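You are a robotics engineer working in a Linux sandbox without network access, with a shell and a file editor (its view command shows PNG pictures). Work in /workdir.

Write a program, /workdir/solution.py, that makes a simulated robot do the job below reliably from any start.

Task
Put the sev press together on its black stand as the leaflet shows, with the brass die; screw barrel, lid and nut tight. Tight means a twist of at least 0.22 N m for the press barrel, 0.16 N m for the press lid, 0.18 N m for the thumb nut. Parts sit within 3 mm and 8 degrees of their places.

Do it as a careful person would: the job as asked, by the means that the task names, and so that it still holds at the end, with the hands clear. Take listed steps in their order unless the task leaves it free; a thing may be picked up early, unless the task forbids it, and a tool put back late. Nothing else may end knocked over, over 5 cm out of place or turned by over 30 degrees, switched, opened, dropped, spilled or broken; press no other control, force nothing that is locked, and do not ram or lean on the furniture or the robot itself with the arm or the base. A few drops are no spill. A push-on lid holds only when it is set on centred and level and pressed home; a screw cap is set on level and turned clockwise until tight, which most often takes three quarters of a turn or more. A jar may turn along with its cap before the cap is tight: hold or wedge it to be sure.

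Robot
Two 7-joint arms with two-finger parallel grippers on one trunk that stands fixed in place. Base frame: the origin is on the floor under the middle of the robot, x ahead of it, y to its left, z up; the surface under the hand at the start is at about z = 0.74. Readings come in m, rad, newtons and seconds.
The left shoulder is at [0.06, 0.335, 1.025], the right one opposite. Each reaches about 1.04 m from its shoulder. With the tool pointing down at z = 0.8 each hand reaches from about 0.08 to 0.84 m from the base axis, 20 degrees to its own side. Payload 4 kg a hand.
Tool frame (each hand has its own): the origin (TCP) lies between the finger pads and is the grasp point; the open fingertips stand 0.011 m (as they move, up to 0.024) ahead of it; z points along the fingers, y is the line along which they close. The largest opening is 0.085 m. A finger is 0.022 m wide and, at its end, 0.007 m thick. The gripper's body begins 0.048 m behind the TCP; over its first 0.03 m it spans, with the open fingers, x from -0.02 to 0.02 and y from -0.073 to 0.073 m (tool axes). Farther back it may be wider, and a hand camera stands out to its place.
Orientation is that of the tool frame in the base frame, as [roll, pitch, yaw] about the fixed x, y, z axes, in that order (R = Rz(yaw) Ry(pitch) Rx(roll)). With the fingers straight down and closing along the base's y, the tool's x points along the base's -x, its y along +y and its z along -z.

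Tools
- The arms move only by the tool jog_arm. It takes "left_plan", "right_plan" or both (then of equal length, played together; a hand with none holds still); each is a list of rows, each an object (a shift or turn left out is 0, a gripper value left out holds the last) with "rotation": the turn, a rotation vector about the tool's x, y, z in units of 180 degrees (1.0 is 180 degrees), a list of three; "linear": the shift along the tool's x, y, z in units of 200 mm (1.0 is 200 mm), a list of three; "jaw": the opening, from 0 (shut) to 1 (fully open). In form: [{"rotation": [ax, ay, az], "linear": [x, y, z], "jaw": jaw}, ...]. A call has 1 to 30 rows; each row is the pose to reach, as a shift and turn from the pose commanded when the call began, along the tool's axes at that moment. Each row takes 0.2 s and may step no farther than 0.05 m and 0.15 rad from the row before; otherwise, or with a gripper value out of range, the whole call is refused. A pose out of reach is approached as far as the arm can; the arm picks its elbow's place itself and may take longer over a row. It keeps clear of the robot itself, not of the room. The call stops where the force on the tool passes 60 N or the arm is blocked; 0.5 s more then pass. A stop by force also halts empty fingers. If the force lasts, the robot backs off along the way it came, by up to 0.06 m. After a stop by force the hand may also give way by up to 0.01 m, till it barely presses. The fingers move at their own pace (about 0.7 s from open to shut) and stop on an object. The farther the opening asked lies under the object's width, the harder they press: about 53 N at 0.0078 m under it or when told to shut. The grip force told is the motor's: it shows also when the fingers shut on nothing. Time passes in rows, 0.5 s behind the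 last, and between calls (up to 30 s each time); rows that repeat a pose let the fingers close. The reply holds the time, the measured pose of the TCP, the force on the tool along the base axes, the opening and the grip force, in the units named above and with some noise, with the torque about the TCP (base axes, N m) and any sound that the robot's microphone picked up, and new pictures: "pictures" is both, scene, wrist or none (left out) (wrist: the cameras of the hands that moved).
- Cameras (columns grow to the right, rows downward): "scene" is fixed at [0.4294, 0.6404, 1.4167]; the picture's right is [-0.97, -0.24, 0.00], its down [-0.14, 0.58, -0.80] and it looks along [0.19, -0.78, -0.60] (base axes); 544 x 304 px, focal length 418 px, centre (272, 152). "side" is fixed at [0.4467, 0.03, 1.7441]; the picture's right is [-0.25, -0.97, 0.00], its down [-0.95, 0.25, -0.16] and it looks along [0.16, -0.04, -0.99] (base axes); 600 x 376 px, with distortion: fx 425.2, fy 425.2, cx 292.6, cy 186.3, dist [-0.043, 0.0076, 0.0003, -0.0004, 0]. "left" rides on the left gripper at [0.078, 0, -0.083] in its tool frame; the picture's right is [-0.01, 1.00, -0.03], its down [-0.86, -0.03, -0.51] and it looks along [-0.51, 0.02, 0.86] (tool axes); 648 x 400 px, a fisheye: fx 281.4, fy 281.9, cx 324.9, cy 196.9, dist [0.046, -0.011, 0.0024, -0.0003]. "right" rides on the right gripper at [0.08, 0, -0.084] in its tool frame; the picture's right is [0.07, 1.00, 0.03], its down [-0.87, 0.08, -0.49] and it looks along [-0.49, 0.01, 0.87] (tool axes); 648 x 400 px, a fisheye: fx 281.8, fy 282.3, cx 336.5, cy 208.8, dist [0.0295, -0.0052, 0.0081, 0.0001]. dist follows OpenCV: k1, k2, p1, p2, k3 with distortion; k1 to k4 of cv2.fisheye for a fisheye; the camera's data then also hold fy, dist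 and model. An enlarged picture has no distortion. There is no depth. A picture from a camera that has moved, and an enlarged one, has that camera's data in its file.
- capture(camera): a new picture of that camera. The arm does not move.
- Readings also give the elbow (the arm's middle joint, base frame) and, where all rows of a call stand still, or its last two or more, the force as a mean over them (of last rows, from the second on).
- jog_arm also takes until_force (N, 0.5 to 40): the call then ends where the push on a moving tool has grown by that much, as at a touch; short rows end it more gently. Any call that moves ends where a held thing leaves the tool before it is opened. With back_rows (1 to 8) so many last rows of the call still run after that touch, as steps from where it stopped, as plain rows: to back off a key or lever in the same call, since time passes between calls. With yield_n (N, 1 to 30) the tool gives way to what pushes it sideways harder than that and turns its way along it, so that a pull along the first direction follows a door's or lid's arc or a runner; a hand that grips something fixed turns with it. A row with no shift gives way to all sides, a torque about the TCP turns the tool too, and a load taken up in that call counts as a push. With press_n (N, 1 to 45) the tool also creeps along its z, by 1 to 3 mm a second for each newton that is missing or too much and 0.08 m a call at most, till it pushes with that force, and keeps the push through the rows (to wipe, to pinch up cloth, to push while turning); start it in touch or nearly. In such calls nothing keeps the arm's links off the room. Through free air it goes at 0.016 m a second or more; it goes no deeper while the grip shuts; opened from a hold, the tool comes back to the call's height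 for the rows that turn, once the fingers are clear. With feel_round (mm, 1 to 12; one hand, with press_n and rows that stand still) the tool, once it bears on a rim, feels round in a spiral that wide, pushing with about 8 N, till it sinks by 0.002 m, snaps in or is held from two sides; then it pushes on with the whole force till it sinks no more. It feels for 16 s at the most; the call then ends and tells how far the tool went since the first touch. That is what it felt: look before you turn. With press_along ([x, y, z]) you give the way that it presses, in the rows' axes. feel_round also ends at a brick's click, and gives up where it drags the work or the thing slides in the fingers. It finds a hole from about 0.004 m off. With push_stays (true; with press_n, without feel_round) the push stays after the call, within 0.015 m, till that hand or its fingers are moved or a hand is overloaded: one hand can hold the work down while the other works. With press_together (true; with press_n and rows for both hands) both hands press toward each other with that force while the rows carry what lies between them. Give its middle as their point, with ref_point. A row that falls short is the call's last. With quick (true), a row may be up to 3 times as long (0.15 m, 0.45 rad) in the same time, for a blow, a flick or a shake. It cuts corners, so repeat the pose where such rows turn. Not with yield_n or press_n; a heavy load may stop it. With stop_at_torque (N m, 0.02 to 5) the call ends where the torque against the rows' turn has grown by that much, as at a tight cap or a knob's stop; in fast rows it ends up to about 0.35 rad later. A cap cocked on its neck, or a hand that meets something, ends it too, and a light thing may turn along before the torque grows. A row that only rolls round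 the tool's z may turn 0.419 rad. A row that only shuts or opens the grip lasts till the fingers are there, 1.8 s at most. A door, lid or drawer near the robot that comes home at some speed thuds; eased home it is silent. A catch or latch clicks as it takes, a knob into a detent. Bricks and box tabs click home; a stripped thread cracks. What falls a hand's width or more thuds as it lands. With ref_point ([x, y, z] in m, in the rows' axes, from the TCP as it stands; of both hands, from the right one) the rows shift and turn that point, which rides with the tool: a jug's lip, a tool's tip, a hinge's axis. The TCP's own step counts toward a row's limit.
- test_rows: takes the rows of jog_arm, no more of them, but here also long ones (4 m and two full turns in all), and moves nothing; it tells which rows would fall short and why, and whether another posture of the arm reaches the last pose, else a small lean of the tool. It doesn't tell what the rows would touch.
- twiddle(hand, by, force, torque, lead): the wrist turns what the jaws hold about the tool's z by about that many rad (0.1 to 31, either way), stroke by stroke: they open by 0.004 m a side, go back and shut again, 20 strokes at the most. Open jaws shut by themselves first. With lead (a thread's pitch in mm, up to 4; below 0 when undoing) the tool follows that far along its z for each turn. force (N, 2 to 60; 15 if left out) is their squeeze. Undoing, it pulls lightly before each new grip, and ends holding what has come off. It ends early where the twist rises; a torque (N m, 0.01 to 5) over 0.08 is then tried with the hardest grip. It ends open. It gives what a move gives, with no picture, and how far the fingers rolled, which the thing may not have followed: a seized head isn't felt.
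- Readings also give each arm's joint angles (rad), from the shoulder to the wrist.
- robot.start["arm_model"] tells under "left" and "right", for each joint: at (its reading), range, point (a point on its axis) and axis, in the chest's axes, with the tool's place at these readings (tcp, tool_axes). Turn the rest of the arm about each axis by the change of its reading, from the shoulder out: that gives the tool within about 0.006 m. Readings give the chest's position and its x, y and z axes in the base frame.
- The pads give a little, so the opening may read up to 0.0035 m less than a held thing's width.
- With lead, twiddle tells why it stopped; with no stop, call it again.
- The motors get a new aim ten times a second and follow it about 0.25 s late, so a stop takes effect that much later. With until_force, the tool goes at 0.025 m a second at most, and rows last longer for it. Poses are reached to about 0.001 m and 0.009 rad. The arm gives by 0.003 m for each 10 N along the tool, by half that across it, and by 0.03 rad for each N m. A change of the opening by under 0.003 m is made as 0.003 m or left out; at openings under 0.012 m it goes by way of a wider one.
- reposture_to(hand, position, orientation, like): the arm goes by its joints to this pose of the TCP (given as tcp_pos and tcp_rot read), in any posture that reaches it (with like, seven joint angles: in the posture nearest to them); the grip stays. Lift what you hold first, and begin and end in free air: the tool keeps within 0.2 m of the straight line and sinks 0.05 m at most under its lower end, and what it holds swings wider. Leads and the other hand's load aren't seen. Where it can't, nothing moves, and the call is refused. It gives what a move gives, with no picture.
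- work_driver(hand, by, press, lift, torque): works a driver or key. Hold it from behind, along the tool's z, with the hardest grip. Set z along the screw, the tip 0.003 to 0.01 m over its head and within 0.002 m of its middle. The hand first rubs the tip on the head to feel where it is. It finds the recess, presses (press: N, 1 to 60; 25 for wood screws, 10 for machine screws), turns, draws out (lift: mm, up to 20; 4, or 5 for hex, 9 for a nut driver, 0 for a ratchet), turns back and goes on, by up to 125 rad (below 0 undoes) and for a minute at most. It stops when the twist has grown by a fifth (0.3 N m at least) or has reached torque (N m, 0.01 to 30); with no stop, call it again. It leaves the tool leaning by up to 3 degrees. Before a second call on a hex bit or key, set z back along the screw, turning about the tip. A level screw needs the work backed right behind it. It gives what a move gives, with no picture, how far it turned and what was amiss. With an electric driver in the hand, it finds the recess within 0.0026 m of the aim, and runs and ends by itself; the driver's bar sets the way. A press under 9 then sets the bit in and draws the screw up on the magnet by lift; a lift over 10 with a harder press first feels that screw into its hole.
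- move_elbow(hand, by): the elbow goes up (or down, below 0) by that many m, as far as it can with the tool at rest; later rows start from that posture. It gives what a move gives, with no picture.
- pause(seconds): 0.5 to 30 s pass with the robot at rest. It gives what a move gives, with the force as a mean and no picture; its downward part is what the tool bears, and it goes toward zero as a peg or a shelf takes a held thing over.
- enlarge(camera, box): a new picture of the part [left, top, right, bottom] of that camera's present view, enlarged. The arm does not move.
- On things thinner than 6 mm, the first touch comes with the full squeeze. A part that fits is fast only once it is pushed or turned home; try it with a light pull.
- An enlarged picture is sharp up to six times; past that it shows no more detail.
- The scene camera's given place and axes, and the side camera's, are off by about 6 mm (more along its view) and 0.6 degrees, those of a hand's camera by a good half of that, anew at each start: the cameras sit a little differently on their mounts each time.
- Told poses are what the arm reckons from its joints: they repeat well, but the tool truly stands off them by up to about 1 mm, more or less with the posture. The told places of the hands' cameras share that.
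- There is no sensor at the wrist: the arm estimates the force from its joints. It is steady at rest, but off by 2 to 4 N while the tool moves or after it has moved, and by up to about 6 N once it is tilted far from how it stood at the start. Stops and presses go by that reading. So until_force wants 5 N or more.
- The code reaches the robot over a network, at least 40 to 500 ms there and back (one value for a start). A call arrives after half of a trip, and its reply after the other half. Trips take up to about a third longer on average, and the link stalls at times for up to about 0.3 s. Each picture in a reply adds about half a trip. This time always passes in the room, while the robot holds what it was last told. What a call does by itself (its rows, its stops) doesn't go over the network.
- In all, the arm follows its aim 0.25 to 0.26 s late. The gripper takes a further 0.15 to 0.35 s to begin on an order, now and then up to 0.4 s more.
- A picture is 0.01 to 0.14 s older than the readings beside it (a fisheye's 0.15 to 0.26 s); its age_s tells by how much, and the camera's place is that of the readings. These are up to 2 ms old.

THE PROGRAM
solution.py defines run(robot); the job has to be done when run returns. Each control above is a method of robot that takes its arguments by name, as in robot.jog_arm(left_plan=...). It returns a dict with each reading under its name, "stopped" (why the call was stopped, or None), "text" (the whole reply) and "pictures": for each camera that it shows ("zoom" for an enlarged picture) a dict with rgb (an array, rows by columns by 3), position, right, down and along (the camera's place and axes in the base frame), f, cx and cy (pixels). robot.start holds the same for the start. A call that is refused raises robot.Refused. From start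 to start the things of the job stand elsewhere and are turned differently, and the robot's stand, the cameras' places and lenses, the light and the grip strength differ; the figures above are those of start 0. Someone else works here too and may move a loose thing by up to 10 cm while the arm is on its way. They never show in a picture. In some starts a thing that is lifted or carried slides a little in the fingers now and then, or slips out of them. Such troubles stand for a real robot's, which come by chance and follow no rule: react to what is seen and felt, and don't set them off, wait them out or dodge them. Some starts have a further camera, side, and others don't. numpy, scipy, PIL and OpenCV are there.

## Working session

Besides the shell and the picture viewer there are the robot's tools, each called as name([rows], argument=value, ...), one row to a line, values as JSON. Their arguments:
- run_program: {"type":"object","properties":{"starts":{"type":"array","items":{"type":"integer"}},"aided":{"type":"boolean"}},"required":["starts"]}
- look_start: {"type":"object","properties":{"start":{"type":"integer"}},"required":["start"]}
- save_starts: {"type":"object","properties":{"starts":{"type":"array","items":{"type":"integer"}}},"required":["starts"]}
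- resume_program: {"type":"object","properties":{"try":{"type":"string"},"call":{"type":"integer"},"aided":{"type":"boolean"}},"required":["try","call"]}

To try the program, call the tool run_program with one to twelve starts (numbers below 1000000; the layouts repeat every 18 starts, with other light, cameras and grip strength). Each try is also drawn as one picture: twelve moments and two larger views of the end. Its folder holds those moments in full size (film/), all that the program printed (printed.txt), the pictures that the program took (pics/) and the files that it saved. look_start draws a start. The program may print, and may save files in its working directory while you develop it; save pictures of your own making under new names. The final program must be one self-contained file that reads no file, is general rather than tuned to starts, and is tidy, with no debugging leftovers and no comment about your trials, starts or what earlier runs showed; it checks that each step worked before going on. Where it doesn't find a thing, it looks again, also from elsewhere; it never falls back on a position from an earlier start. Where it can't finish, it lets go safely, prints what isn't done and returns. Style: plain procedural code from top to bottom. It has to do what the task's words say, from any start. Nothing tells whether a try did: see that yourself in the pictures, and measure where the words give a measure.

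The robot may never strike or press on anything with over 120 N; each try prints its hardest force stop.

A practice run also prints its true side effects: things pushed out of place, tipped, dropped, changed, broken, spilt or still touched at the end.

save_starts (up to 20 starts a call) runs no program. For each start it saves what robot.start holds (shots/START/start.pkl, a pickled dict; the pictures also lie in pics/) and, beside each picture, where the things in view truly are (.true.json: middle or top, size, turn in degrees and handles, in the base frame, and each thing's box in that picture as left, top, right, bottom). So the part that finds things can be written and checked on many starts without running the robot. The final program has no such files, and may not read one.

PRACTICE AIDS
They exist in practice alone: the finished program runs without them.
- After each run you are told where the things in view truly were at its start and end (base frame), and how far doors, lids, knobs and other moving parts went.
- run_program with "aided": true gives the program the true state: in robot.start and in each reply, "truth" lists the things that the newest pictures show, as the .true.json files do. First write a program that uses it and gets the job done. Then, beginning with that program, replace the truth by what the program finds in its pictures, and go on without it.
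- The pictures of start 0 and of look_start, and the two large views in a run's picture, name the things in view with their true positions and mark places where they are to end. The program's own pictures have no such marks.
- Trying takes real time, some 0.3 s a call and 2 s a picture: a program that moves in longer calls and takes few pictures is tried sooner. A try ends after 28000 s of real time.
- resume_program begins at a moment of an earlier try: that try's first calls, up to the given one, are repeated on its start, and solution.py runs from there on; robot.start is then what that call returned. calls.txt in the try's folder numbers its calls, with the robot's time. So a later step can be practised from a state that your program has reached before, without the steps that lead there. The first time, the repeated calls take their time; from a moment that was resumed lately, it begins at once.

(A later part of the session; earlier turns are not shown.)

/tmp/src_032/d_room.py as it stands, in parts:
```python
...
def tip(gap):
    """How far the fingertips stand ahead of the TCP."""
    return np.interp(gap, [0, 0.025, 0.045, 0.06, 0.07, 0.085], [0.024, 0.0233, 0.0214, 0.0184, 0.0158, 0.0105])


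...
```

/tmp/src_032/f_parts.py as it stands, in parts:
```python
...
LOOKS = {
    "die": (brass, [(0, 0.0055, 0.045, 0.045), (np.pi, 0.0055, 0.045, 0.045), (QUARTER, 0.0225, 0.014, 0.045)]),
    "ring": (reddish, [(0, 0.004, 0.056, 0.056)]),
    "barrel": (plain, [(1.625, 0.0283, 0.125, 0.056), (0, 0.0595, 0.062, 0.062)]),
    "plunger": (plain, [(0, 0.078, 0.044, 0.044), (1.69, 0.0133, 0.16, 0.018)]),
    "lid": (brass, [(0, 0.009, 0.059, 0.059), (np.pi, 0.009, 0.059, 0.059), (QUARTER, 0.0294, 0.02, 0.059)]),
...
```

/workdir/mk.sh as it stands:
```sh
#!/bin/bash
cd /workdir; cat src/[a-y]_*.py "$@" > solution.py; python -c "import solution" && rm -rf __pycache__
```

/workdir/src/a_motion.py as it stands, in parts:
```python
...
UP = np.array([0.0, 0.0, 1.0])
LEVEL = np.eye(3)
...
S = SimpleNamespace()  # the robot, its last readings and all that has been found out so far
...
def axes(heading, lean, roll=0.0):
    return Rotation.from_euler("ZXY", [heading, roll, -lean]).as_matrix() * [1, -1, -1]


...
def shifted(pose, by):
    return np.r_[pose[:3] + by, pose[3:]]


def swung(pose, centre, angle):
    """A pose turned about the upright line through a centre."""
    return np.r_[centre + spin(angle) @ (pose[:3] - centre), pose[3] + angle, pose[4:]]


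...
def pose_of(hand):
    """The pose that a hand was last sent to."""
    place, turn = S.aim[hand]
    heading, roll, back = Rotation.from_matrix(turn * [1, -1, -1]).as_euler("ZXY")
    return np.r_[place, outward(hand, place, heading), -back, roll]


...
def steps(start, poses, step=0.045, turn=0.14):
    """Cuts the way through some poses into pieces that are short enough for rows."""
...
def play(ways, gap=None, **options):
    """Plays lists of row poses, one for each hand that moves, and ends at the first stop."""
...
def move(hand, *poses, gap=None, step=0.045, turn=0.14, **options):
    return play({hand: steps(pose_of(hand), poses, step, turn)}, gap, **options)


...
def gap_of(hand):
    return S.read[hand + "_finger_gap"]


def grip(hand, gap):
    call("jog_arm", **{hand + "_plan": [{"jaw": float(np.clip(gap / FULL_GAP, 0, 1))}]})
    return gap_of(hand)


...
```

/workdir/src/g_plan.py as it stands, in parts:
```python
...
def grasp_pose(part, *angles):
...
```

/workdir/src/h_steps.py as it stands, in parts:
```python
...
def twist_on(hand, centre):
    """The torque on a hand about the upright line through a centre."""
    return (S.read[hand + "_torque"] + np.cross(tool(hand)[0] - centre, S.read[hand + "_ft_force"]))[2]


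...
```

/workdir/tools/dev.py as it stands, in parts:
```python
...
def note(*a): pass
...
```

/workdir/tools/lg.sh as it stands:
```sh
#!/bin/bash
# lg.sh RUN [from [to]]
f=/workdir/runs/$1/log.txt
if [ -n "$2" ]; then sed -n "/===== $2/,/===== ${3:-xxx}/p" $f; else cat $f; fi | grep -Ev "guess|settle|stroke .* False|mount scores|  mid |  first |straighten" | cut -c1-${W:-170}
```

```bash
cd /workdir && cat src/d_room.py src/e_find.py; cat /tmp/t21.py; cat tools/dev.py
```

```text
# ---------------------------------------------------------------- room for the hands

CELL = 0.002
CORNER = np.array([0.1, -0.7])
GRID = np.dstack([*np.meshgrid(CORNER[0] + CELL * np.arange(520), CORNER[1] + CELL * np.arange(760), indexing="ij"),
                  np.zeros((520, 760))])
COARSE = GRID[2::5, 2::5]
PATCH = GRID[:101, :101] - GRID[50, 50]
LEVELS = np.array([2, 11, 19, 28, 40, 52, 61, 72, 85, 110, 135, 160, 180, 200, 220, 235, 250, 900]) / 1000


def tip(gap):
    """How far the fingertips stand ahead of the TCP."""
    return np.interp(gap, [0, 0.025, 0.045, 0.06, 0.07, 0.085], [0.024, 0.0233, 0.0214, 0.0184, 0.0158, 0.0105])


def finger_boxes(gap):
    """Boxes round the fingers and the palm: half the width in x, then the ranges of y and z."""
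    end, inner = tip(gap), gap / 2
    boxes = [(0.011, inner, inner + 0.007, end - 0.038, end),
             (0.008, inner + 0.007, inner + 0.015, end - 0.045, end - 0.018),
             (0.019, inner + 0.002, inner + 0.031, end - 0.062, end - 0.042),
             (0.019, inner * 0.6, inner * 0.5 + 0.05, -0.062, end - 0.062),
             (0.02, 0, 0.064 + gap * 0.1, -0.085, -0.052)]
    return boxes + [(x, -y1, -y0, z0, z1) for x, y0, y1, z0, z1 in boxes]


def box_points(x0, x1, y0, y1, z0, z1, spacing):
    ticks = [np.linspace(low, high, int((high - low) / spacing) + 2) for low, high in ((x0, x1), (y0, y1), (z0, z1))]
    points = np.stack(np.meshgrid(*ticks, indexing="ij"), -1)
    skin = np.ones(points.shape[:3], bool)
    skin[1:-1, 1:-1, 1:-1] = False
    return points[skin]


def tube_points(radius, z0, z1, spacing):
    angle, z = np.meshgrid(np.arange(0, 2 * np.pi, spacing / radius), np.linspace(z0, z1, int((z1 - z0) / spacing) + 2))
    return np.stack([radius * np.cos(angle), radius * np.sin(angle), z], -1).reshape(-1, 3)


def hand_points(gap):
    """Points on the fingers, the wrist and the cameras, in the tool's frame."""
    fingers = [box_points(-box[0], *box, 0.009 if box[4] > -0.01 else 0.016) for box in finger_boxes(gap)]
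    return np.vstack(fingers + [tube_points(0.041, -0.14, -0.08, 0.02), tube_points(0.048, -0.36, -0.14, 0.03),
                                box_points(0.066, 0.105, -0.018, 0.018, -0.118, -0.075, 0.02),
                                box_points(-0.061, -0.04, -0.03, 0.03, -0.125, -0.074, 0.02),
                                box_points(0.04, 0.085, -0.047, 0.047, -0.19, -0.135, 0.03)])


def body_points(name):
    """Points on a part, in its own frame."""
    if name == "handle":
        return box_points(-0.011, 0.011, -0.06, 0.06, 0, 0.018, 0.012)
    section = np.array(SECTIONS[name]) / 1000
    return np.vstack([tube_points(max(radius, next_radius), height, next_height, 0.012)
                      for (radius, height), (next_radius, next_height) in zip(section, section[1:]) if next_height > height])


def fine(coarse):
    return cv2.resize(coarse.astype(np.float32), GRID.shape[1::-1])


def outside(offsets, size, twist, radius=None):
    """How far some offsets from its middle lie outside a rectangle with round corners."""
    radius = radius or min(size) / 2
    beyond = np.maximum(abs(offsets @ spin(twist))[..., :2] - np.array(size) / 2 + radius, 0)
    return np.hypot(beyond[..., 0], beyond[..., 1]) - radius


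def off_plate(points):
    return outside(points - S.stand, (0.138, 0.108), S.long_side, 0.001)


def carve(views):
    """How high things may be at the most: no bare table shows through them in any view."""
    heights, solid = np.zeros(GRID.shape[:2]), np.ones(GRID.shape[:2], bool)
    for low, high in zip(LEVELS, LEVELS[1:]):
        for view in views:
            solid &= read_at(view.bare * view.clear, fine(project(view, COARSE + UP * (S.table + low)))) < 0.5
        heights[solid] = high
    return heights


def press_blocks(built):
    """The stand and the parts on it as upright blocks, by name."""
    def block(size, bottom, top, along=0, across=0, twist=S.long_side):
        centre = S.stand + spin(twist) @ [along, across, 0] / 1000
        return SimpleNamespace(centre=centre, shape=(np.divide(size, 1000), twist, 0.001 * (size[0] != size[1])),
                               bottom=bottom / 1000, top=top / 1000)

    ahead = -27 * np.sign(np.sin(S.long_side))
    blocks = {"front": block((138, 54), 0, 8, across=-ahead), "back": block((138, 54), 0, 8, across=ahead),
              "bridge": block((122, 28), 61, 71), "disc": block((74, 74), 61, 71), "neck": block((54, 54), 71, 84),
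              "leg": block((10, 28), 0, 71, along=56), "other leg": block((10, 28), 0, 71, along=-56),
              "barrel": block((60, 60), 71, 190), "plunger": block((14, 14), 190, 247), "lid": block((60, 60), 178, 196),
              "buffer": block((26, 26), 196, 210), "handle": block((124, 24), 215, 233, twist=S.handle)}
    return {name: value for name, value in blocks.items() if name in built or name not in PARTS}


def map_room(built, without=None, hollow=False):
    """Maps how far each place is from the things at each level. Only a hollow map has room under the bridge."""
    heights = S.heights * (off_plate(GRID) > 0.01)
    if without:
        heights *= off_part(without) > (0.028 if on_rest(without) else 0.016)
    rows = np.arange(len(heights))[:, None] * CELL
    behind_bare = rows - np.maximum.accumulate(np.where(heights == 0, rows, -9), axis=0)
    heights = np.minimum(heights, 0.03 + 1.8 * behind_bare) * (behind_bare < 9)   # the leaflets lean back
    heights[:, ndimage.maximum_filter1d((S.heights > 0).all(0), 71)] = LEVELS[-1]   # walls, and room for the elbow
    for part in S.lying.values():
        if not without or part.name != without.name:
            off, top = off_part(part), part.stance[1] + min(part.stance[1], height_of(part.name) / 2 + 0.02)
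            if part.name == "plunger" and part.stance[0] == 0:
                off += 0.013
            heights = np.maximum(heights, top * (off < 0))
    free = heights <= LEVELS[:-1, None, None]
    for block in press_blocks(built).values():
        free[(LEVELS[:-1] < block.top) & (LEVELS[1:] > block.bottom * hollow)] &= outside(GRID - block.centre, *block.shape) > 0
    S.room = np.dstack([cv2.distanceTransform(level.astype(np.uint8), cv2.DIST_L2, 5) * CELL for level in free])


def placed(pose, points):
    return pose[:3] + points @ axes(*pose[3:]).T


def room_at(points):
    """How far some points are from the things on the table."""
    rows, columns = np.clip(np.round((points[:, :2] - CORNER) / CELL), 0, np.array(GRID.shape[:2]) - 1).astype(int).T
    heights = np.maximum(points[:, 2:] - S.table, LEVELS[0])
    return np.hypot(S.room[rows, columns], heights - np.clip(heights, LEVELS[:-1], LEVELS[1:])).min()


def clearance(pose, points):
    return room_at(placed(pose, points))


def route(hand, start, goal, points, low=False):
    """Row poses for a way that goes up, across and down, no higher than the things between ask for."""
    way = np.array([start] + steps(start, [goal], 0.03))
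    if low:
        way[:, 2] = np.where(np.hypot(*(way[:, :3] - S.stand).T[:2]) < 0.13, way[:, 2].max(), way[:, 2].min())
    for pose in way:
        pose[2] += max(S.table + 0.035 - placed(pose, points)[:, 2].min(), 0)
        while clearance(within_reach(hand, pose), points) < 0.02 and pose[2] < S.table + 0.42:
            pose[2] += 0.01
    heights = ndimage.maximum_filter1d(way[:, 2], 3)
    way[:, 2] = np.minimum(np.maximum.accumulate(heights), np.maximum.accumulate(heights[::-1])[::-1])
    return steps(start, [within_reach(hand, pose) for pose in steps(start, [*way, goal])[:-1]] + [goal, goal])


def riding(hand, gap):
    """Points on a hand and on what it holds."""
    hold = S.holds.get(hand)
    return np.vstack([hand_points(gap), hold.points]) if hold else hand_points(gap)


def travel(hand, goal, gap=None):
    """Goes to a pose, over whatever lies between. A load is kept low over the table, and the elbow up."""
    start, points = pose_of(hand), riding(hand, max(gap or 0, gap_of(hand)))
    way = route(hand, start, goal, points, low=hand in S.holds)
    if hand in S.holds and not can_follow(hand, way):
        way = route(hand, start, goal, points)
    for leg in np.array_split(way, 1 if hand in S.holds else 1 + int(np.linalg.norm((goal - start)[3:]) / 0.8)):
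        if play({hand: leg}, gap)["stopped"]:
            raise Trouble(f"the {hand} arm was stopped on its way: {S.read['stopped']}")
        if elbow_out(hand) > 0.07:
            with suppress(S.robot.Refused):
                call("move_elbow", hand=hand, by=0.3)
    # After a stop, the pose that the robot holds to may differ from the one that was read then.
    if np.linalg.norm(tool(hand)[0] - goal[:3]) > 0.002 or abs(tool(hand)[1] - axes(*goal[3:])).max() > 0.014:
        note("SHORT", (tool(hand)[0] - goal[:3]) * 1000, np.abs(tool(hand)[1] - axes(*goal[3:])).max())
        S.aim[hand] = tool(hand)
        move(hand, goal, goal)


def at_rest(hand):
    return np.linalg.norm(pose_of(hand) - rest_pose(hand)) < 0.01


def park(hand, afresh=False):
    """Takes a hand out of the way, and untwists its arm if need be."""
    if afresh or not at_rest(hand):
        if play({hand: route(hand, pose_of(hand), rest_pose(hand), riding(hand, gap_of(hand)))})["stopped"]:
            raise Trouble(f"the {hand} arm was stopped on its way back: {S.read['stopped']}")
        joints = S.read[hand + "_joint angles"]
        twisted = abs(joints[0]) > 1.9 or max(abs(joints[4]), abs(joints[6])) > 1.4 or min(joints[1], joints[5]) < 0
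        if afresh or twisted or not -0.15 < elbow_out(hand) < 0.03:
            straighten(hand)


# ---------------------------------------------------------------- finding things

SURVEY_SHIFTS = [(0, 0), (-0.08, 0.02), (0.03, 0.08)]


def survey(shift):
    """Both hands look down on the table from four places each."""
    for hand in HANDS:
        park(hand)
    views = []
    for x, y in ((0.5, 0.31), (0.69, 0.11), (0.69, 0.3), (0.5, 0.11)):
        ways = {}
        for hand, across in zip(HANDS, (y, y - 0.38)):
            pose = np.array([x + shift[0], S.middle + across + shift[1], S.table + 0.31, 0, 0.4, 0])
            ways[hand] = steps(pose_of(hand), [within_reach(hand, pose)] * 2)
        reply = play(ways, FULL_GAP, pictures="wrist")
        if reply["stopped"]:
            raise Trouble("the arms were stopped while looking: " + reply["stopped"])
        views += [wide_view(hand, reply) for hand in HANDS]
    for view in views:
        mark_table(view)
    return views


def from_above(views, rate, height):
    """A map of the table with a rating of the colours seen at some height, steep views counting most."""
    total, weights = 0, 1e-9
    points = COARSE + UP * (S.table + height)
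    for view in views:
        pixels = fine(project(view, points))
        steep = (view.eye[2] - points[..., 2]) / np.linalg.norm(view.eye - points, axis=2)
        weight = read_at(view.clear, pixels) * fine(steep ** 12)
        total, weights = total + weight * read_at(rate(view), pixels), weights + weight
    return (total / weights).astype(np.float32)


def peaks(image, spacing, count):
    """The places of the highest peaks of a map."""
    rows, columns = np.nonzero((image == cv2.dilate(image, disc(spacing / CELL))) & (image > 0.02))
    order = np.argsort(-image[rows, columns])[:count]
    return GRID[rows[order], columns[order]] + UP * S.table


def steepest(views, point, count):
    """The views that look most nearly straight down on a point, with no finger in the way."""
    patch = point + level_shifts(0.02, 0.01)[None]
    clear = [view for view in views if read_at(view.clear, project(view, patch)).mean() > 0.9]
    return sorted(clear, key=lambda view: np.linalg.norm(view.eye - point))[:count]


def ramp(value, low, high):
    return np.clip((value - low) / (high - low), 0, 1)


def black(view):
    light, red, yellow = cv2.split(view.colour)
    return ramp(light, -0.3, -0.55) * ramp(np.hypot(red, yellow), 0.35, 0.2)


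def find_stand(views):
    """The middle of the stand's neck and the heading of the stand's long side, or None."""
    dark = from_above(views, black, 0.008)
    rating = 1.8 * cv2.blur(dark, (55, 55)) - 1.8 * cv2.blur(dark, (95, 95))
    found = []
    for spot in peaks(rating, 0.06, 3):
        near = steepest(views, spot + UP * NECK, 4)
        if len(near) > 1:
            found += [(locate(near, "neck", spot + UP * (NECK + rise), LEVEL, 0.018, LOOSE), near)
                      for rise in (-0.012, -0.006, 0, 0.006, 0.012)]
    if not found:
        return None
    neck, near = max(found, key=lambda fit: fit[0].score)
    plate = locate(near, "plate", neck.place - UP * NECK, LEVEL, 0.01, LOOSE, np.arange(-1.57, 1.57, 0.04))
    note("stand", neck.place, neck.score, plate.score)
    return (neck.place, twist_of(plate.turn) + QUARTER) if min(neck.score, plate.score) > 0.3 else None


def fit_mount(pad_view, neck_views, neck):
    """How a camera really sits on its hand, and where the neck is for that arm; None if they don't show."""
    still = [0.004, 0.004, 0.01, 0.003, 0.003, 0.003]
    slack = np.array([0.004, 0.003, 0.006, 0.006, 0.006, 0.006])
    pad_view.clear[:] = 1

    def misfit(values, found):
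        out = [values[:6]]
        for view, (own, pixels, normals, weights) in found:
            points = view.tool[0] + own @ view.tool[1].T if view is pad_view else neck + values[6:] / 1000 + own
            off = project(view, points, mounted(view, values[:6] * slack)) - pixels
            out.append((off * normals).sum(1) * weights * (0.5 if view is pad_view else 0.25))
        return np.concatenate(out)

    values = np.zeros(9)
    for reach, depth in ((0.014, 0.024), (0.003, 0)):
        pads = locate([pad_view], "pads", *pad_view.tool, reach, still, depth=depth)
        necks = [locate([view], "neck", neck + values[6:] / 1000, LEVEL, reach, still, depth=depth) for view in neck_views]
        least = max(0.85 * max(fit.score for fit in necks), 0.5)
        note("mount scores", np.array([fit.score for fit in [pads] + necks]))
        found = [(view, nearest_edges(view, fit.name, fit.place, fit.turn, 0.0006))
                 for view, fit in zip([pad_view] + neck_views, [pads] + necks) if fit.score > (0.5 if fit is pads else least)]
        if len(found) < 4:
            return None
        values = least_squares(misfit, values, args=(found,), loss="soft_l1").x
        for view in [pad_view] + neck_views:
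            view.eye, view.axes = mounted(view, values[:6] * slack)
    return values[:6] * slack, neck + values[6:] / 1000
import pickle,numpy as np,sys
from scipy.spatial.transform import Rotation as Ro
np.set_printoptions(precision=3,suppress=True,linewidth=200)
run=sys.argv[1]
st=pickle.load(open('/workdir/shots/2/start.pkl','rb')); chest=np.array(st['chest position'])
M=[]
with open(f'/workdir/runs/{run}/moves.pkl','rb') as f:
    while True:
        try: M.append(pickle.load(f))
        except EOFError: break
def fk(h,q):
    m=st['arm_model'][h]; R=np.eye(3); t=chest.copy(); P=[];A=[]
    Rs=Ro.from_rotvec(np.array(m['axis'])*(np.array(q)-m['at'])[:,None]).as_matrix()
    for p,a,r in zip(np.array(m['point']),np.array(m['axis']),Rs):
        P.append(t+R@p);A.append(R@a); t=t+R@(p-r@p); R=R@r
    return t+R@m['tcp'],R@np.array(m['tool_axes']).T,np.array(P),np.array(A)
def sim(h,q,goals,Wt=np.ones(7)):
    q=np.array(q)
    for gp,gR in goals:
        for it in range(6):
            p,R,P,A=fk(h,q); e=np.r_[gp-p,Ro.from_matrix(gR@R.T).as_rotvec()]/max(4-it,1)
            J=np.vstack([np.cross(A,p-P).T,A.T])
            q=q+Wt*(J.T@np.linalg.solve((J*Wt)@J.T+1e-4*np.eye(6),e))
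    return q
def cases():
  for n,name,k,b,aim,r in M:
    if name!='jog_arm' or r['stopped'] or 'out of reach' in r['text']: continue
    for h in('left','right'):
        rows=k.get(h+'_plan')
        if not rows or len(rows)<4: continue
        p,R=aim[h]; goals=[(p+R@np.array(x.get('linear',[0,0,0]))*.2,R@Ro.from_rotvec(np.array(x.get('rotation',[0,0,0]))*np.pi).as_matrix()) for x in rows]
        if abs(np.array(b[h])-r[h+'_joint angles']).max()>.3: yield n,h,np.array(b[h]),goals,np.array(r[h+'_joint angles']),r
if __name__=='__main__':
  for n,h,q0,goals,q1,r in list(cases())[:24]:
    q=sim(h,q0,goals); print(n,h[0],len(goals),'elbow0',fk(h,q0)[2][3],'true',np.array(r[h+'_elbow']),'pred',fk(h,q)[2][3],'q',q1.round(1))
import sys,pickle,glob,time; sys.path.insert(0,'/workdir/tools')
from truth import *
from sheet import sheet
for f in sorted(glob.glob('/workdir/src/[a-y]_*.py')): exec(compile(open(f).read(),f,'exec'))
np.set_printoptions(precision=2,suppress=True,linewidth=200)
S.mount={h:np.zeros(6) for h in HANDS}
S.shoulder={h:np.array([.06,SIDE[h]*.33,1.025]) for h in HANDS}
def colimg(c): return np.clip(128*np.exp(np.dstack([c[...,0]+(2*c[...,1]+c[...,2])/3,c[...,0]+(c[...,2]-c[...,1])/3,c[...,0]-(c[...,1]+2*c[...,2])/3])),0,255).astype('u1')
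def V(c): return make_view(c.get('hand') or c['cam'],c,c['tool'],c.get('gap',.085))
def draw(v,name,place,turn,im=None,col=(0,255,0)):
    im=(v.rgb**.7*5.3).clip(0,255).astype('u1') if im is None else im
    for q in outline_in(v,name,place,turn)[1]: cv2.circle(im,tuple(np.round(q*16).astype(int).tolist()),20,col,-1,cv2.LINE_AA,4)
    return im
I3=np.eye(3)
def note(*a): pass
NM={'fine sev die':'die','sealing ring':'ring','press barrel':'barrel','press plunger':'plunger','press lid':'lid','rubber buffer':'buffer','press handle':'handle','steel washer':'washer','thumb nut':'nut'}
MN={v:k for k,v in NM.items()}
def load_survey(s):
    D=pickle.load(open('/workdir/tools/cal.pkl','rb'))
    L=pickle.load(open(glob.glob(f'/workdir/runs/01[89]_start{s}/log.pkl')[0],'rb'))
    S.table=truth(s)['press lid']['foot_top_z'][0]
    for h in HANDS: S.mount[h]=D[s,h][0] if (s,h) in D else np.zeros(6)
    vs=[V(c) for c in L if c.get('tag','survey')=='survey'][:8]
    for v in vs: mark_table(v)
    try: C=pickle.load(open('/tmp/stands2.pkl','rb'))
    except Exception: C={}
    if s not in C: C[s]=find_stand(vs); pickle.dump(C,open('/tmp/stands2.pkl','wb'))
    S.stand,S.long_side=C[s]; S.handle=S.long_side; S.heights=carve(vs)
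    return vs
ALL=list(range(18))+[20,21,22,23]
def load_views(run):
    L=[]
    with open(f'/workdir/runs/{run}/views.pkl','rb') as f:
        while True:
            try: L.append(pickle.load(f))
            except EOFError: return L
def W(c,mount=None):
    c=dict(c); c['rgb']=cv2.imdecode(c['rgb'],1); S.mount[c['hand']]=c['mount'] if mount is None else mount
    return V(c)
def pic(v): return (v.rgb**.7*5.3).clip(0,255).astype('u1')
S.decoys={n:[] for n in PARTS}; S.tried=[]; S.holds={}; S.lying={}; S.built=[]
def load_state(run):
    out=[]
    with open(f'/workdir/runs/{run}/state.pkl','rb') as f:
        while True:
            try: out.append(pickle.load(f))
            except EOFError: return out
def surveys(run):
    L=load_views(run); ST=load_state(run); i=0
    while i<len(L):
        if 'survey' in L[i]['tag'] and 'find' in L[i]['tag']:
            st=[s for s in ST if s[1]<=L[i]['call']] or ST[:1]
            tr=next((c['truth'] for c in L[i:i+9] if c['truth']),{})
            yield i,st[-1],L[i:i+8],tr
            i+=8
        else: i+=1
def use_survey(st,cs):
    vars(S).update(st[2]); S.decoys={n:[] for n in PARTS}; S.built=cs[0]['built']
    vs=[W(c) for c in cs]
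    for v in vs: mark_table(v)
    blank_blocks(vs,blocks_over(S.table)); S.heights=carve(vs); return vs
S.table_tone={}
```

```bash
cd /workdir && W=200 tools/lg.sh 032_start3 nut | head -60; ls runs | tail -8
```

```text
c560 v184 t1082 ===== nut real 1346 cpu 199
c568 v193 t1102    true nut [0.468, 0.153, 0.745] 0 156
c570 v194 t1104 inspect nut [0.8244 0.2442] 0 [0.468 0.1517 0.7452] -0
c570 v194 t1104 plan nut True right 0.6603 [0.466 0.1479 0.7677 1.068 0.4 0] [0.6627 0.0022 1.044 0.5056 0.3999 0] 0.0302
c576 v195 t1114 last look nut 0.7157 [-0.3716 0.7143 -0.0258]
c584 v197 t1125    true nut [0.643, -0.039, 1.022] 0 124
c584 v197 t1125 aim stud 0.8372 [-0.3824 0.7411 -0.0065]
c587 v199 t1127    true nut [0.667, 0.005, 1.022] 0 124
c587 v199 t1127 load nut 0.6438 0.6591 0.028 18.4
c587 v199 t1127   raw change [0.2891 0.0302 -0.249] 0.0041
c587 v199 t1127   change [0.0372 0.044 0.0568] 0.0041
c592 v199 t1134 down nut 0 0.2418 True [-1.4, 0.6, 0.6]
c596 v200 t1139    true nut [0.667, 0.005, 0.987] 0 124
c598 v201 t1141 on press nut 0.6871 [0.61 0.9 240.7] 0.0137 0.0001
c608 v201 t1162 stroke [-1.52 1.71 0.11 0.65]
c611 v202 t1167    true nut [0.667, 0.005, 0.987] 0 125
c611 v202 t1167 last look nut 0.6545 [-0.0304 -0.0802 -0.0849]
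c667 v202 t1300 stroke 19.95 True [-1.9, 1.1, 0.3] 0.0272
c677 v202 t1310 twists [0 -0.0136 -0.0047 -0.0697 -0.0627 -0.0549 -0.011 -0.0052] 23.3
c677 v202 t1310    nut [('nut', 69.0, 0.983), ('plu', 170.0, 0.907), ('han', -91.0, 0.963)] [('nut', 62.0, 0.983), ('plu', 168.0, 0.907), ('han', -92.0, 0.963)] other -0.0309
c702 v202 t1373 stroke 30.02 True [-1.7, 0.6, 0.5] 0.0276
c712 v202 t1382 twists [0 0.0223 0.0297 -0.0225 -0.0876 -0.0127 -0.0416 -0.0046] 23.3
c712 v202 t1382    nut [('nut', -145.0, 0.981), ('plu', 172.0, 0.907), ('han', -92.0, 0.963)] [('nut', -152.0, 0.981), ('plu', 169.0, 0.907), ('han', -92.0, 0.963)] other -0.0241
c747 v202 t1458 twists [0 0.1428 0.157 0.1571 0.1382 0.1711 0.1064 0.142] 23.7
c747 v202 t1458    nut [('nut', 70.0, 0.98), ('plu', 168.0, 0.907), ('han', -92.0, 0.963)] [('nut', 69.0, 0.98), ('plu', 167.0, 0.907), ('han', -92.0, 0.963)] other -0.2104
c758 v202 t1474 twists [0 0.0543 0.0361 0.0041 0.0645 0.0984 0.1854 0.2493] 23.7
c758 v202 t1474    nut [('nut', 47.0, 0.98), ('plu', 167.0, 0.907), ('han', -92.0, 0.963)] [('nut', 46.0, 0.98), ('plu', 167.0, 0.907), ('han', -92.0, 0.963)] other -0.2437
c769 v202 t1490 twists [0 0.0427 0.0013 0.0058 -0.0167 -0.0032 0.0531 0.1168] 23.7
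c769 v202 t1490    nut [('nut', 45.0, 0.98), ('plu', 167.0, 0.907), ('han', -92.0, 0.963)] [('nut', 45.0, 0.98), ('plu', 167.0, 0.907), ('han', -92.0, 0.963)] other -0.1003
c780 v202 t1505 twists [0 0.1195 0.093 0.0363 -0.0558 -0.094 0.011 0.0373] 23.6
c780 v202 t1505    nut [('nut', 45.0, 0.98), ('plu', 167.0, 0.907), ('han', -92.0, 0.963)] [('nut', 45.0, 0.98), ('plu', 167.0, 0.907), ('han', -92.0, 0.963)] other -0.1422
c791 v202 t1522 twists [0 0.0784 0.0761 0.0656 0.0193 0.1009 0.1506 0.1986] 23.9
c791 v202 t1522    nut [('nut', 44.0, 0.98), ('plu', 167.0, 0.907), ('han', -92.0, 0.963)] [('nut', 44.0, 0.98), ('plu', 167.0, 0.907), ('han', -92.0, 0.963)] other -0.112
c802 v202 t1538 twists [0 0.0843 0.0819 0.0135 0.0279 0.032 0.0713 0.0266] 23.5
c802 v202 t1538    nut [('nut', 43.0, 0.98), ('plu', 167.0, 0.907), ('han', -92.0, 0.963)] [('nut', 43.0, 0.98), ('plu', 167.0, 0.907), ('han', -92.0, 0.963)] other 0.0032
c813 v202 t1554 twists [0 0.1424 0.1754 0.1647 0.1293 0.1096 0.1546 0.1958] 23.9
c813 v202 t1554    nut [('nut', 43.0, 0.98), ('plu', 167.0, 0.907), ('han', -92.0, 0.963)] [('nut', 42.0, 0.98), ('plu', 167.0, 0.907), ('han', -92.0, 0.963)] other -0.0349
c824 v202 t1570 twists [0 0.1045 0.0544 0.1024 0.0903 0.1062 0.1382 0.1325] 23.7
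c824 v202 t1570    nut [('nut', 42.0, 0.98), ('plu', 167.0, 0.907), ('han', -92.0, 0.963)] [('nut', 42.0, 0.98), ('plu', 167.0, 0.907), ('han', -92.0, 0.963)] other -0.0758
c835 v202 t1585 twists [0 0.2294 0.193 0.0792 0.1538 0.1907 0.179 0.1363] 23.7
c835 v202 t1585    nut [('nut', 41.0, 0.98), ('plu', 167.0, 0.907), ('han', -92.0, 0.963)] [('nut', 41.0, 0.98), ('plu', 167.0, 0.907), ('han', -92.0, 0.963)] other 0.0028
c846 v202 t1601 twists [0 0.171 0.1758 0.2011 0.1146 0.1541 0.2141 0.1384] 23.6
c846 v202 t1601    nut [('nut', 41.0, 0.98), ('plu', 168.0, 0.907), ('han', -92.0, 0.963)] [('nut', 40.0, 0.98), ('plu', 167.0, 0.907), ('han', -92.0, 0.963)] other -0.1185
c857 v202 t1617 twists [0 0.1211 0.2005 0.1731 0.1848 0.1289 0.1323 0.1304] 24
c857 v202 t1617    nut [('nut', 40.0, 0.98), ('plu', 167.0, 0.907), ('han', -92.0, 0.963)] [('nut', 39.0, 0.98), ('plu', 167.0, 0.907), ('han', -92.0, 0.963)] other -0.0676
c868 v202 t1632 twists [0 0.1604 0.079 -0.0027 0.0377 0.0104 0.0012 -0.0278] 23.7
c868 v202 t1632    nut [('nut', 39.0, 0.98), ('plu', 167.0, 0.907), ('han', -92.0, 0.963)] [('nut', 39.0, 0.98), ('plu', 167.0, 0.907), ('han', -92.0, 0.963)] other -0.1247
c869 v202 t1635 stroke 59.72 True [0.7, 3.0, -0.5] 0.0276
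c879 v202 t1646 twists [0 0.1538 0.1726 0.2145 0.1147 0.1141 0.1517 0.2561] 23.3
c879 v202 t1646    nut [('nut', 38.0, 0.98), ('plu', 167.0, 0.907), ('han', -92.0, 0.963)] [('nut', 37.0, 0.98), ('plu', 166.0, 0.907), ('han', -93.0, 0.963)] other -0.1623
c890 v202 t1661 twists [0 0.1781 0.1865 0.1074 0.1402 0.0985 0.1561 0.0884] 24
c890 v202 t1661    nut [('nut', 37.0, 0.98), ('plu', 166.0, 0.907), ('han', -93.0, 0.963)] [('nut', 36.0, 0.98), ('plu', 166.0, 0.907), ('han', -93.0, 0.963)] other -0.1882
c892 v202 t1667 TROUBLE the nut did not come tight
c898 v202 t1688 ===== nut real 3367 cpu 208
c901 v203 t1695    true nut [0.666, 0.005, 0.98] 0 36
c903 v204 t1697 on press nut 0.6808 [-1.58 0.18 236] 0.0286 0
c913 v204 t1717 stroke [-1.53 -0.1 -1.7 0.65]
c917 v205 t1724    true nut [0.667, 0.005, 0.98] 0 39
c917 v205 t1724 last look nut 0.6794 [1.58 0.02 -0.05]
c929 v205 t1748 stroke 2.277 True [-0.1, 1.7, 2.0] 0.0276
031_start4
032_start1
032_start12
032_start14
032_start2
032_start3
032_start5
033_start2
```

```bash
cd /workdir && ls runs/032_start3; for r in 029_start17 031_start0 031_start4 032_start1 032_start12 032_start14 032_start3 032_start5; do echo "# $r"; grep -E "twists|=====|    nut" runs/$r/log.txt | grep -B1 -A0 -E "twists|   nut" | grep -v "^--" | cut -c1-190 | head -12; done | cut -d' ' -f1,4- | sed "s/('plu[^)]*), //g; s/, ('han[^)]*)//g" | head -90
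```

```text
calls.txt
film
film.png
log.txt
pics
printed.txt
solution.py
state.pkl
views.pkl
#
c109 ===== barrel real 297 cpu 87
c185 twists [0 0.6872 0.7377] 29.9
c190 twists [0 0.3593 0.7127] 30.1
c234 ===== lid real 565 cpu 128
c315 twists [0 0.341 0.3349 0.3734 0.8166] 50.9
c320 twists [0 0.4804 1.014] 50.7
c446 ===== nut real 1061 cpu 161
c586 twists [0 -0.0302 -0.0123 0.0595 0.0084 0.0942 0 -0.05] 50.7
c597 twists [0 0.0627 0.0307 0.0747 0.0721 0.1548 0.2164 0.168] 49.7
c608 twists [0 0.2196 0.3171 0.2852 0.2176 0.2138 0.3917 0.4912] 50.7
c615 twists [0 0.1847 0.299 0.4207 0.4014] 50.9
#
c124 ===== barrel real 431 cpu 107
c217 twists [0 0.0221 -0.1061 -0.0494 0.0691 0.2481 0.5152 0.7457] 52.7
c222 twists [0 0.9033 1.016] 52.3
c267 ===== lid real 733 cpu 150
c350 twists [0 0.3445 0.3652 0.3342 0.4285 0.4502] 30.2
c360 twists [0 0.328 0.3082 0.2388 0.0883 0.0877 0.1824 0.0453] 28.1
c371 twists [0 0.3031 0.3367 0.2343 0.2958 0.3427 0.3553 0.3281] 30.4
c379 twists [0 0.3169 0.3108 0.3573 0.419] 53
c384 twists [0 0.3859 0.4806] 53.2
c525 ===== nut real 1246 cpu 191
c607 twists [0 0.0685 0.1015 0.0279 -0.1822 -0.0595 -0.093 -0.1327] 30.4
c607    nut [('nut', -175.0, 0.988)] [('nut', 179.0, 0.988)] other 0.0058
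#
c126 ===== barrel real 397 cpu 103
c188 twists [0 0.0345 0.0532 0.0409 -0.0663 -0.0568 0.1072 -0.0562] 34.3
c222 twists [0 1.82 1.89] 69
c227 twists [0 2.01 1.85] 68.8
c278 ===== lid real 702 cpu 146
c363 twists [0 0.2334 0.1416 0.5353 0.7999] 40.8
c368 twists [0 0.4674 0.9423] 68.9
c526 ===== nut real 1218 cpu 182
c649 twists [0 -0.2549 -0.1802 -0.1292 -0.1679 -0.1687 -0.234 -0.2654] 65.8
c649    nut [('nut', -83.0, 0.977)] [('nut', -91.0, 0.977)] other -0.0144
c660 twists [0 -0.0199 -0.0009 -0.0376 -0.1542 -0.0236 -0.1339 -0.1947] 69.1
c660    nut [('nut', 163.0, 0.976)] [('nut', 156.0, 0.976)] other 0.0689
#
c127 ===== barrel real 415 cpu 102
c188 twists [0 0.1548 0.1653 0.0685 0.0464 0.0471 0.0683 -0.0153] 74.2
c203 twists [0 0.0453 0.0646 0.0658 0.0142 0.1586 0.0658 -0.0639] 75.1
c214 twists [0 -0.1576 -0.193 -0.1705 -0.213 -0.091 -0.1885 -0.1527] 75.2
c237 twists [0 -0.1214 -0.1478 -0.1945 -0.1263 -0.0006 -0.1693 -0.1117] 75.1
c247 twists [0 -0.8982 -0.9922 0.4218 0.2072 0.7184 0.8351] 74.8
c255 twists [0 0.72 -0.23 0.2 1.7 1.79] 74.3
c302 ===== lid real 753 cpu 147
c358 twists [0 0.0307 0.0816 -0.0042 0.0068 0.0043 0.0018 -0.0058] 74.4
c381 twists [0 -0.1551 -0.2558 -0.1336 -0.1647 -0.1321 -0.1558 -0.284] 75
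c392 twists [0 -0.0206 -0.1319 -0.1237 -0.0944 -0.1356 -0.0719 -0.0771] 74.7
c403 twists [0 -0.0204 0.0068 -0.0254 0.0472 0.1469 0.0969 0.1356] 74.7
#
c122 ===== barrel real 441 cpu 105
c187 twists [0 0.0891 -0.1201 0.0948 0.0625 0.0409 -0.0338 -0.0755] 69.2
c198 twists [0 -0.0255 0.0284 0.0654 0.0926 0.041 0.0626 0.1252] 68.1
c225 twists [0 0.1321 0.1212 0.1207 -0.0404 0.0838 0.3367 0.2357] 68.6
c236 twists [0 -0.07 1.36 1.18] 68.9
c245 twists [0 -0.97 1.01 -0.18 -0.51 1.62 1.51] 68.5
c292 ===== lid real 779 cpu 152
c382 twists [0 0.2721 0.5149 1.089] 68.3
c387 twists [0 0.5757 1.095] 69
c612 ===== nut real 1439 cpu 207
c749 twists [0 0.0222 0.04 0.0333 -0.0743 0.0136 0.0247 0.0714] 68.3
c749    nut [('nut', 129.0, 0.982)] [('nut', 121.0, 0.982)] other -0.0042
#
c230 ===== barrel real 661 cpu 148
c291 twists [0 0.1404 0.125 0.1417 0.134 0.1253 0.141 0.18] 73.5
c318 twists [0 0.0717 0.1705 -0.0436 -0.0129 0.0401 -0.0294 0.0385] 73.4
c333 twists [0 0.1311 0.1438 0.04 0.1113 0.1434 0.2424 0.1962] 74.3
c348 twists [0 -0.2833 -0.4149 0.0195 0.3231 0.3751 0.167 0.2583] 73.7
c354 twists [0 1.61 1.85] 74
c362 twists [0 -0.8193 0.4897 0.3585 0.4767 0.5282] 73.5
c408 ===== lid real 1033 cpu 194
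c490 twists [0 0.4665 0.9102] 74.2
c495 twists [0 0.4708 1.104] 73.6
c625 ===== nut real 1562 cpu 234
c768 twists [0 -0.0727 0.0251 -0.0734 -0.0124 -0.0307 0.0303 0.0468] 73.7
#
c133 ===== barrel real 459 cpu 105
c225 twists [0 0.1715 0.0818 0.2165 0.2161 0.2163 0.2441 0.1649] 23.9
c236 twists [0 0.1794 0.1305 0.0578 0.1132 0.0651 0.0725 0.0734] 23.8
c242 twists [0 0.5009 0.6555] 24.1
c247 twists [0 0.6092 0.6907] 23.7
c292 ===== lid real 808 cpu 153
c354 twists [0 -0.048 0.022 0.053 0.0526 0.1344 0.1145 0.0944] 24
c377 twists [0 0.0089 -0.0274 0.0241 -0.0075 0.0431 0.0635 0.0408] 23.5
c396 twists [0 0.2968 0.4678 0.4122] 23.9
c401 twists [0 0.4753 0.4788] 23.9
c560 ===== nut real 1346 cpu 199
c677 twists [0 -0.0136 -0.0047 -0.0697 -0.0627 -0.0549 -0.011 -0.0052] 23.3
```

```bash
cd /workdir && for r in 031_start0 031_start4 032_start1 032_start12 032_start14; do echo "# $r"; sed -n '/===== nut/,$p' runs/$r/log.txt | grep -E "twists|    nut|stroke [0-9]" | tail -9| cut -c1-220 ; done | cut -d' ' -f1,4- | sed "s/('plu', \([^,]*\),[^)]*)/p\1/g; s/, ('han[^)]*)//g; s/('nut', //g; s/, 0\.9[0-9]*)//g"; grep "    nut" runs/032_start3/log.txt | sed "s/.*\] \[('nut', \([^,]*\),[^)]*), ('plu', \([^,]*\),.*/\1 \2/" | awk '{printf "%d ", $1-$2}'; tail -5 runs/032_start3/printed.txt
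```

```text
#
c708 stroke 35.07 False [-2.1, -0.3, 3.2] 0.028
c712 stroke 36.27 False [-2.4, -0.7, -0.9] 0.0272
c716 stroke 37.47 False [-5.0, 0.0, 1.4] 0.0276
c720 stroke 38.67 False [-3.0, 0.0, 0.9] 0.028
c724 stroke 38.77 True [-2.1, -0.5, 1.7] 0.0276
c729 twists [0 0.4235 0.4742] 25.9
c729    nut [-3.0, p73.0] [-5.0, p73.0] other -0.4207
c735 twists [0 0.2621 0.4645 0.4626] 26
c735    nut [-4.0, p73.0] [-6.0, p73.0] other -0.2939
#
c710 twists [0 0.369 0.5525] 67.8
c710    nut [-47.0, p-101.0] [-47.0, p-101.0] other -0.6966
c720 twists [0 0.1582 0.492 -0.0954 -0.0378 -0.0878 -0.1361 0.0491] 0.1
c720    nut [-47.0, p-101.0] [-47.0, p-101.0] other -0.2054
c721 stroke 42.04 False [-4.7, -2.2, 15.6] 0.0156
c726 twists [0 0.4252 0.474] 68.8
c726    nut [-47.0, p-101.0] [-48.0, p-101.0] other -0.3017
c731 twists [0 0.5792 0.6677] 68.8
c731    nut [-47.0, p-101.0] [-48.0, p-101.0] other -0.3086
#
c918 stroke 37.22 False [0.4, -1.5, -2.1] 0.0279
c922 stroke 38.13 True [2.0, -1.5, -0.9] 0.0273
c932 twists [0 0.0694 0.0753 0.0549 0.0702 0.0655 0.0774 0.0397] 74.5
c932    nut [171.0, p-100.0] [164.0, p-100.0] other 0.0215
c933 stroke 39.03 True [1.3, -0.5, -1.5] 0.0273
c942 twists [0 0.2277 0.3146 0.31 0.287 0.3574 0.3317] 74.8
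c942    nut [117.0, p-100.0] [112.0, p-101.0] other -0.2832
c947 twists [0 0.4122 0.5709] 74.7
c947    nut [112.0, p-100.0] [111.0, p-101.0] other -0.6705
#
c766 stroke 32.88 False [2.4, 0.2, 4.6] 0.028
c770 stroke 34.48 False [2.4, -0.2, 5.9] 0.028
c774 stroke 36.08 False [1.7, 0.7, 5.4] 0.028
c778 stroke 37.68 False [1.5, 0.1, 2.3] 0.028
c782 stroke 39.18 True [2.9, -0.2, 2.1] 0.0276
c787 twists [0 0.4555 0.6917] 68.2
c787    nut [28.0, p-104.0] [27.0, p-105.0] other -0.7741
c794 twists [0 0.2046 0.2692 0.3412 0.3259] 68.6
c794    nut [27.0, p-104.0] [24.0, p-105.0] other -0.2324
#
c768    nut [-149.0, p169.0] [-156.0, p168.0] other -0.0212
c769 stroke 35.09 False [-0.7, 3.9, 0.3] 0.0268
c773 stroke 36.89 False [1.1, 3.2, 1.8] 0.028
c777 stroke 38.69 False [-1.8, 1.3, 1.3] 0.0276
c781 stroke 39.23 True [-0.6, -1.2, -0.2] 0.0268
c787 twists [0 0.2162 0.4061 0.4519] 71
c787    nut [-121.0, p168.0] [-122.0, p167.0] other -0.3842
c794 twists [0 0.1807 0.2666 0.3615 0.4134] 73.7
c794    nut [-122.0, p168.0] [-124.0, p167.0] other -0.4169
-106 -321 -98 -121 -122 -122 -123 -124 -125 -125 -126 -127 -128 -128 -129 -130 -132 -131 -133 -134 -135 -135 -135 -135 -137 -137 -137 -137 -138 -138 -139 -141 -143 -145 -146 -148 -150 -150 -151 -153 -154 -154 -155 -156 -156 -157 -158 -159 -160 -161 -163 -164 -165 -165 -166 -166 -167 -167 -167 -168 -169 -169 -171 -172 -173 -175 -176 -177 -179 -179 -180 -180 -181 -182 -182 -182 -183 -183 -184 -184 -185 -186 -187 -189 -189 -190 -191 the nut did not come tight; trying again
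the nut did not come tight; trying again
the nut did not come tight; trying again
the nut did not come tight; trying again
The press is together, with barrel, lid and nut tight.
```

```bash
cd /workdir && sed -n '728,742p' runs/032_start3/calls.txt | cut -c1-150; grep -E "^c7[23][0-9] " runs/032_start3/log.txt | cut -c1-120
cat > /tmp/b_nut.py <<'E'
def rel():
    return (_TRUTH['nut']['yaw']-_TRUTH['plunger']['yaw'])%360 if 'nut' in _TRUTH and 'plunger' in _TRUTH else -1
def body():
    hand,other='right','left'
    p=pose_of(hand)
    c=p[:3]+axes(*p[3:])[:,2]*(tip(.028)-.012)
    part=SimpleNamespace(name='nut',place=np.r_[c[:2],S.axis[hand][2]+.235],turn=LEVEL,stance=LOOKS['nut'][1][0])
    note('pose',p,grasp_pose(part,p[3],.65),rel(),gap_of(hand))
    def trial(lean,dz,step,n,head=1.71,jaw=.016):
        grip(hand,.039)
        play({hand:[shifted(grasp_pose(part,q[3],q[4]),UP*dz) for q in steps(pose_of(hand),[grasp_pose(part,head,lean)]*2)]})
        z=[twist_on(h,part.place) for h in (hand,other)]
        grip(hand,jaw)
        T=[[twist_on(h,part.place) for h in (hand,other)]+[rel()]]
        for k in range(n):
            move(hand,swung(pose_of(hand),part.place,-step))
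            T.append([twist_on(h,part.place) for h in (hand,other)]+[rel()])
        f=S.read[hand+'_grip_force']
        grip(hand,.039)
        T.append([twist_on(h,part.place) for h in (hand,other)]+[rel()])
        T=np.array(T)
        note('trial',lean,dz,step,jaw,f)
        note('  own',(T[:,0]-z[0]).round(2)); note('  oth',(z[1]-T[:,1]).round(2)); note('  rel',T[:,2])
    for k in range(3): trial(.65,0,.1,16)
    for lean,dz,step,jaw in ((.65,0,.018,.016),(.65,0,.05,0),(.65,-.002,.05,0),(.5,0,.05,0),(.35,0,.05,0),(.35,-.002,.05,0),(.35,-.002,.14,0),(.5,-.002,.14,0)):
        trial(lean,dz,step,6,.9,jaw)
E
```

```text
728 1423.3 s jog_arm
729 1427.3 s jog_arm
730 1428.7 s jog_arm
731 1432.0 s jog_arm
732 1433.2 s jog_arm
733 1437.2 s jog_arm
734 1438.4 s jog_arm
735 1441.7 s jog_arm
736 1443.1 s jog_arm
737 1447.1 s jog_arm
738 1448.3 s jog_arm
739 1451.5 s jog_arm
740 1452.8 s jog_arm
741 1453.6 s jog_arm
742 1454.4 s jog_arm
c721 v202 t1407 stroke 34.83 False [-1.0, -0.4, -1.1] 0.0276
c725 v202 t1417 stroke 36.42 False [-1.5, 0.1, 0.0] 0.0276
c729 v202 t1427 stroke 38.02 False [-2.0, 0.1, -0.7] 0.0276
c733 v202 t1437 stroke 39.62 False [1.6, 1.7, -1.0] 0.0276
c737 v202 t1447 stroke 41.23 False [0.9, 1.8, -0.4] 0.028
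```

```bash
cd /workdir && sed -i 's/for k in range(3): trial(.65,0,.1,16)/for k in range(4): trial(.65,0,.1,16)/' /tmp/b_nut.py && python tools/res.py 032_start3 nut /tmp/b_nut.py 726
```

```text
state at call 560
```

resume_program(try="032_start3", call=726, aided=true)

```text
start 3: the program ran to its end; ended at 1602 s after 161 calls; force stops 0; side effects: sp buffer on the floor; sp handle is still touched; picture: runs/034_start3/film.png
truly, at the start (base frame, m): fine sev die middle [0.457, -0.198, 0.744], turned -30.0 degrees; sealing ring middle [0.482, 0.077, 0.743], turned -146.0 degrees; press plunger middle [0.522, -0.288, 0.817], turned 155.0 degrees; rubber buffer middle [0.656, -0.326, 0.746], turned -65.0 degrees; press handle middle [0.656, -0.168, 0.748], turned -90.0 degrees; steel washer middle [0.662, 0.323, 0.754], turned -56.0 degrees; press barrel middle [0.696, 0.165, 0.768], turned 129.0 degrees; press lid middle [0.497, -0.095, 0.748], turned -123.0 degrees; thumb nut middle [0.468, 0.153, 0.745], turned 156.0 degrees; star die middle [0.525, 0.206, 0.744], turned -148.0 degrees; ribbon die middle [0.511, 0.288, 0.744], turned -77.0 degrees; wide spacer middle [0.537, 0.4, 0.751], turned -151.0 degrees; washer rest middle [0.662, 0.323, 0.746], turned -56.0 degrees; narrow spacer middle [0.634, 0.417, 0.745], turned -81.0 degrees; end collar middle [0.552, 0.489, 0.743], turned -82.0 degrees; knurled nut middle [0.747, 0.382, 0.744], turned -58.0 degrees
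truly, at the end (base frame, m): fine sev die middle [0.667, 0.004, 0.823], turned 6.0 degrees; sealing ring middle [0.668, 0.005, 0.825], turned -77.0 degrees; press plunger middle [0.667, 0.005, 0.907], turned 167.0 degrees; rubber buffer middle [0.206, 1.839, 0.012], turned 104.0 degrees; press handle middle [0.667, 0.005, 0.963], turned -92.0 degrees; steel washer middle [0.666, 0.004, 0.973], turned -117.0 degrees; press barrel middle [0.667, 0.005, 0.869], turned -93.0 degrees; press lid middle [0.667, 0.005, 0.926], turned 114.0 degrees; thumb nut middle [0.667, 0.005, 0.98], turned 54.0 degrees; sev press leaflet middle [0.914, -0.009, 0.872], turned -91.0 degrees; star die middle [0.525, 0.206, 0.744], turned -148.0 degrees; washer rest middle [0.662, 0.323, 0.746], turned -56.0 degrees; ribbon die middle [0.511, 0.288, 0.744], turned -77.0 degrees; knurled nut middle [0.747, 0.382, 0.744], turned -58.0 degrees; wide spacer middle [0.537, 0.4, 0.751], turned -151.0 degrees
```

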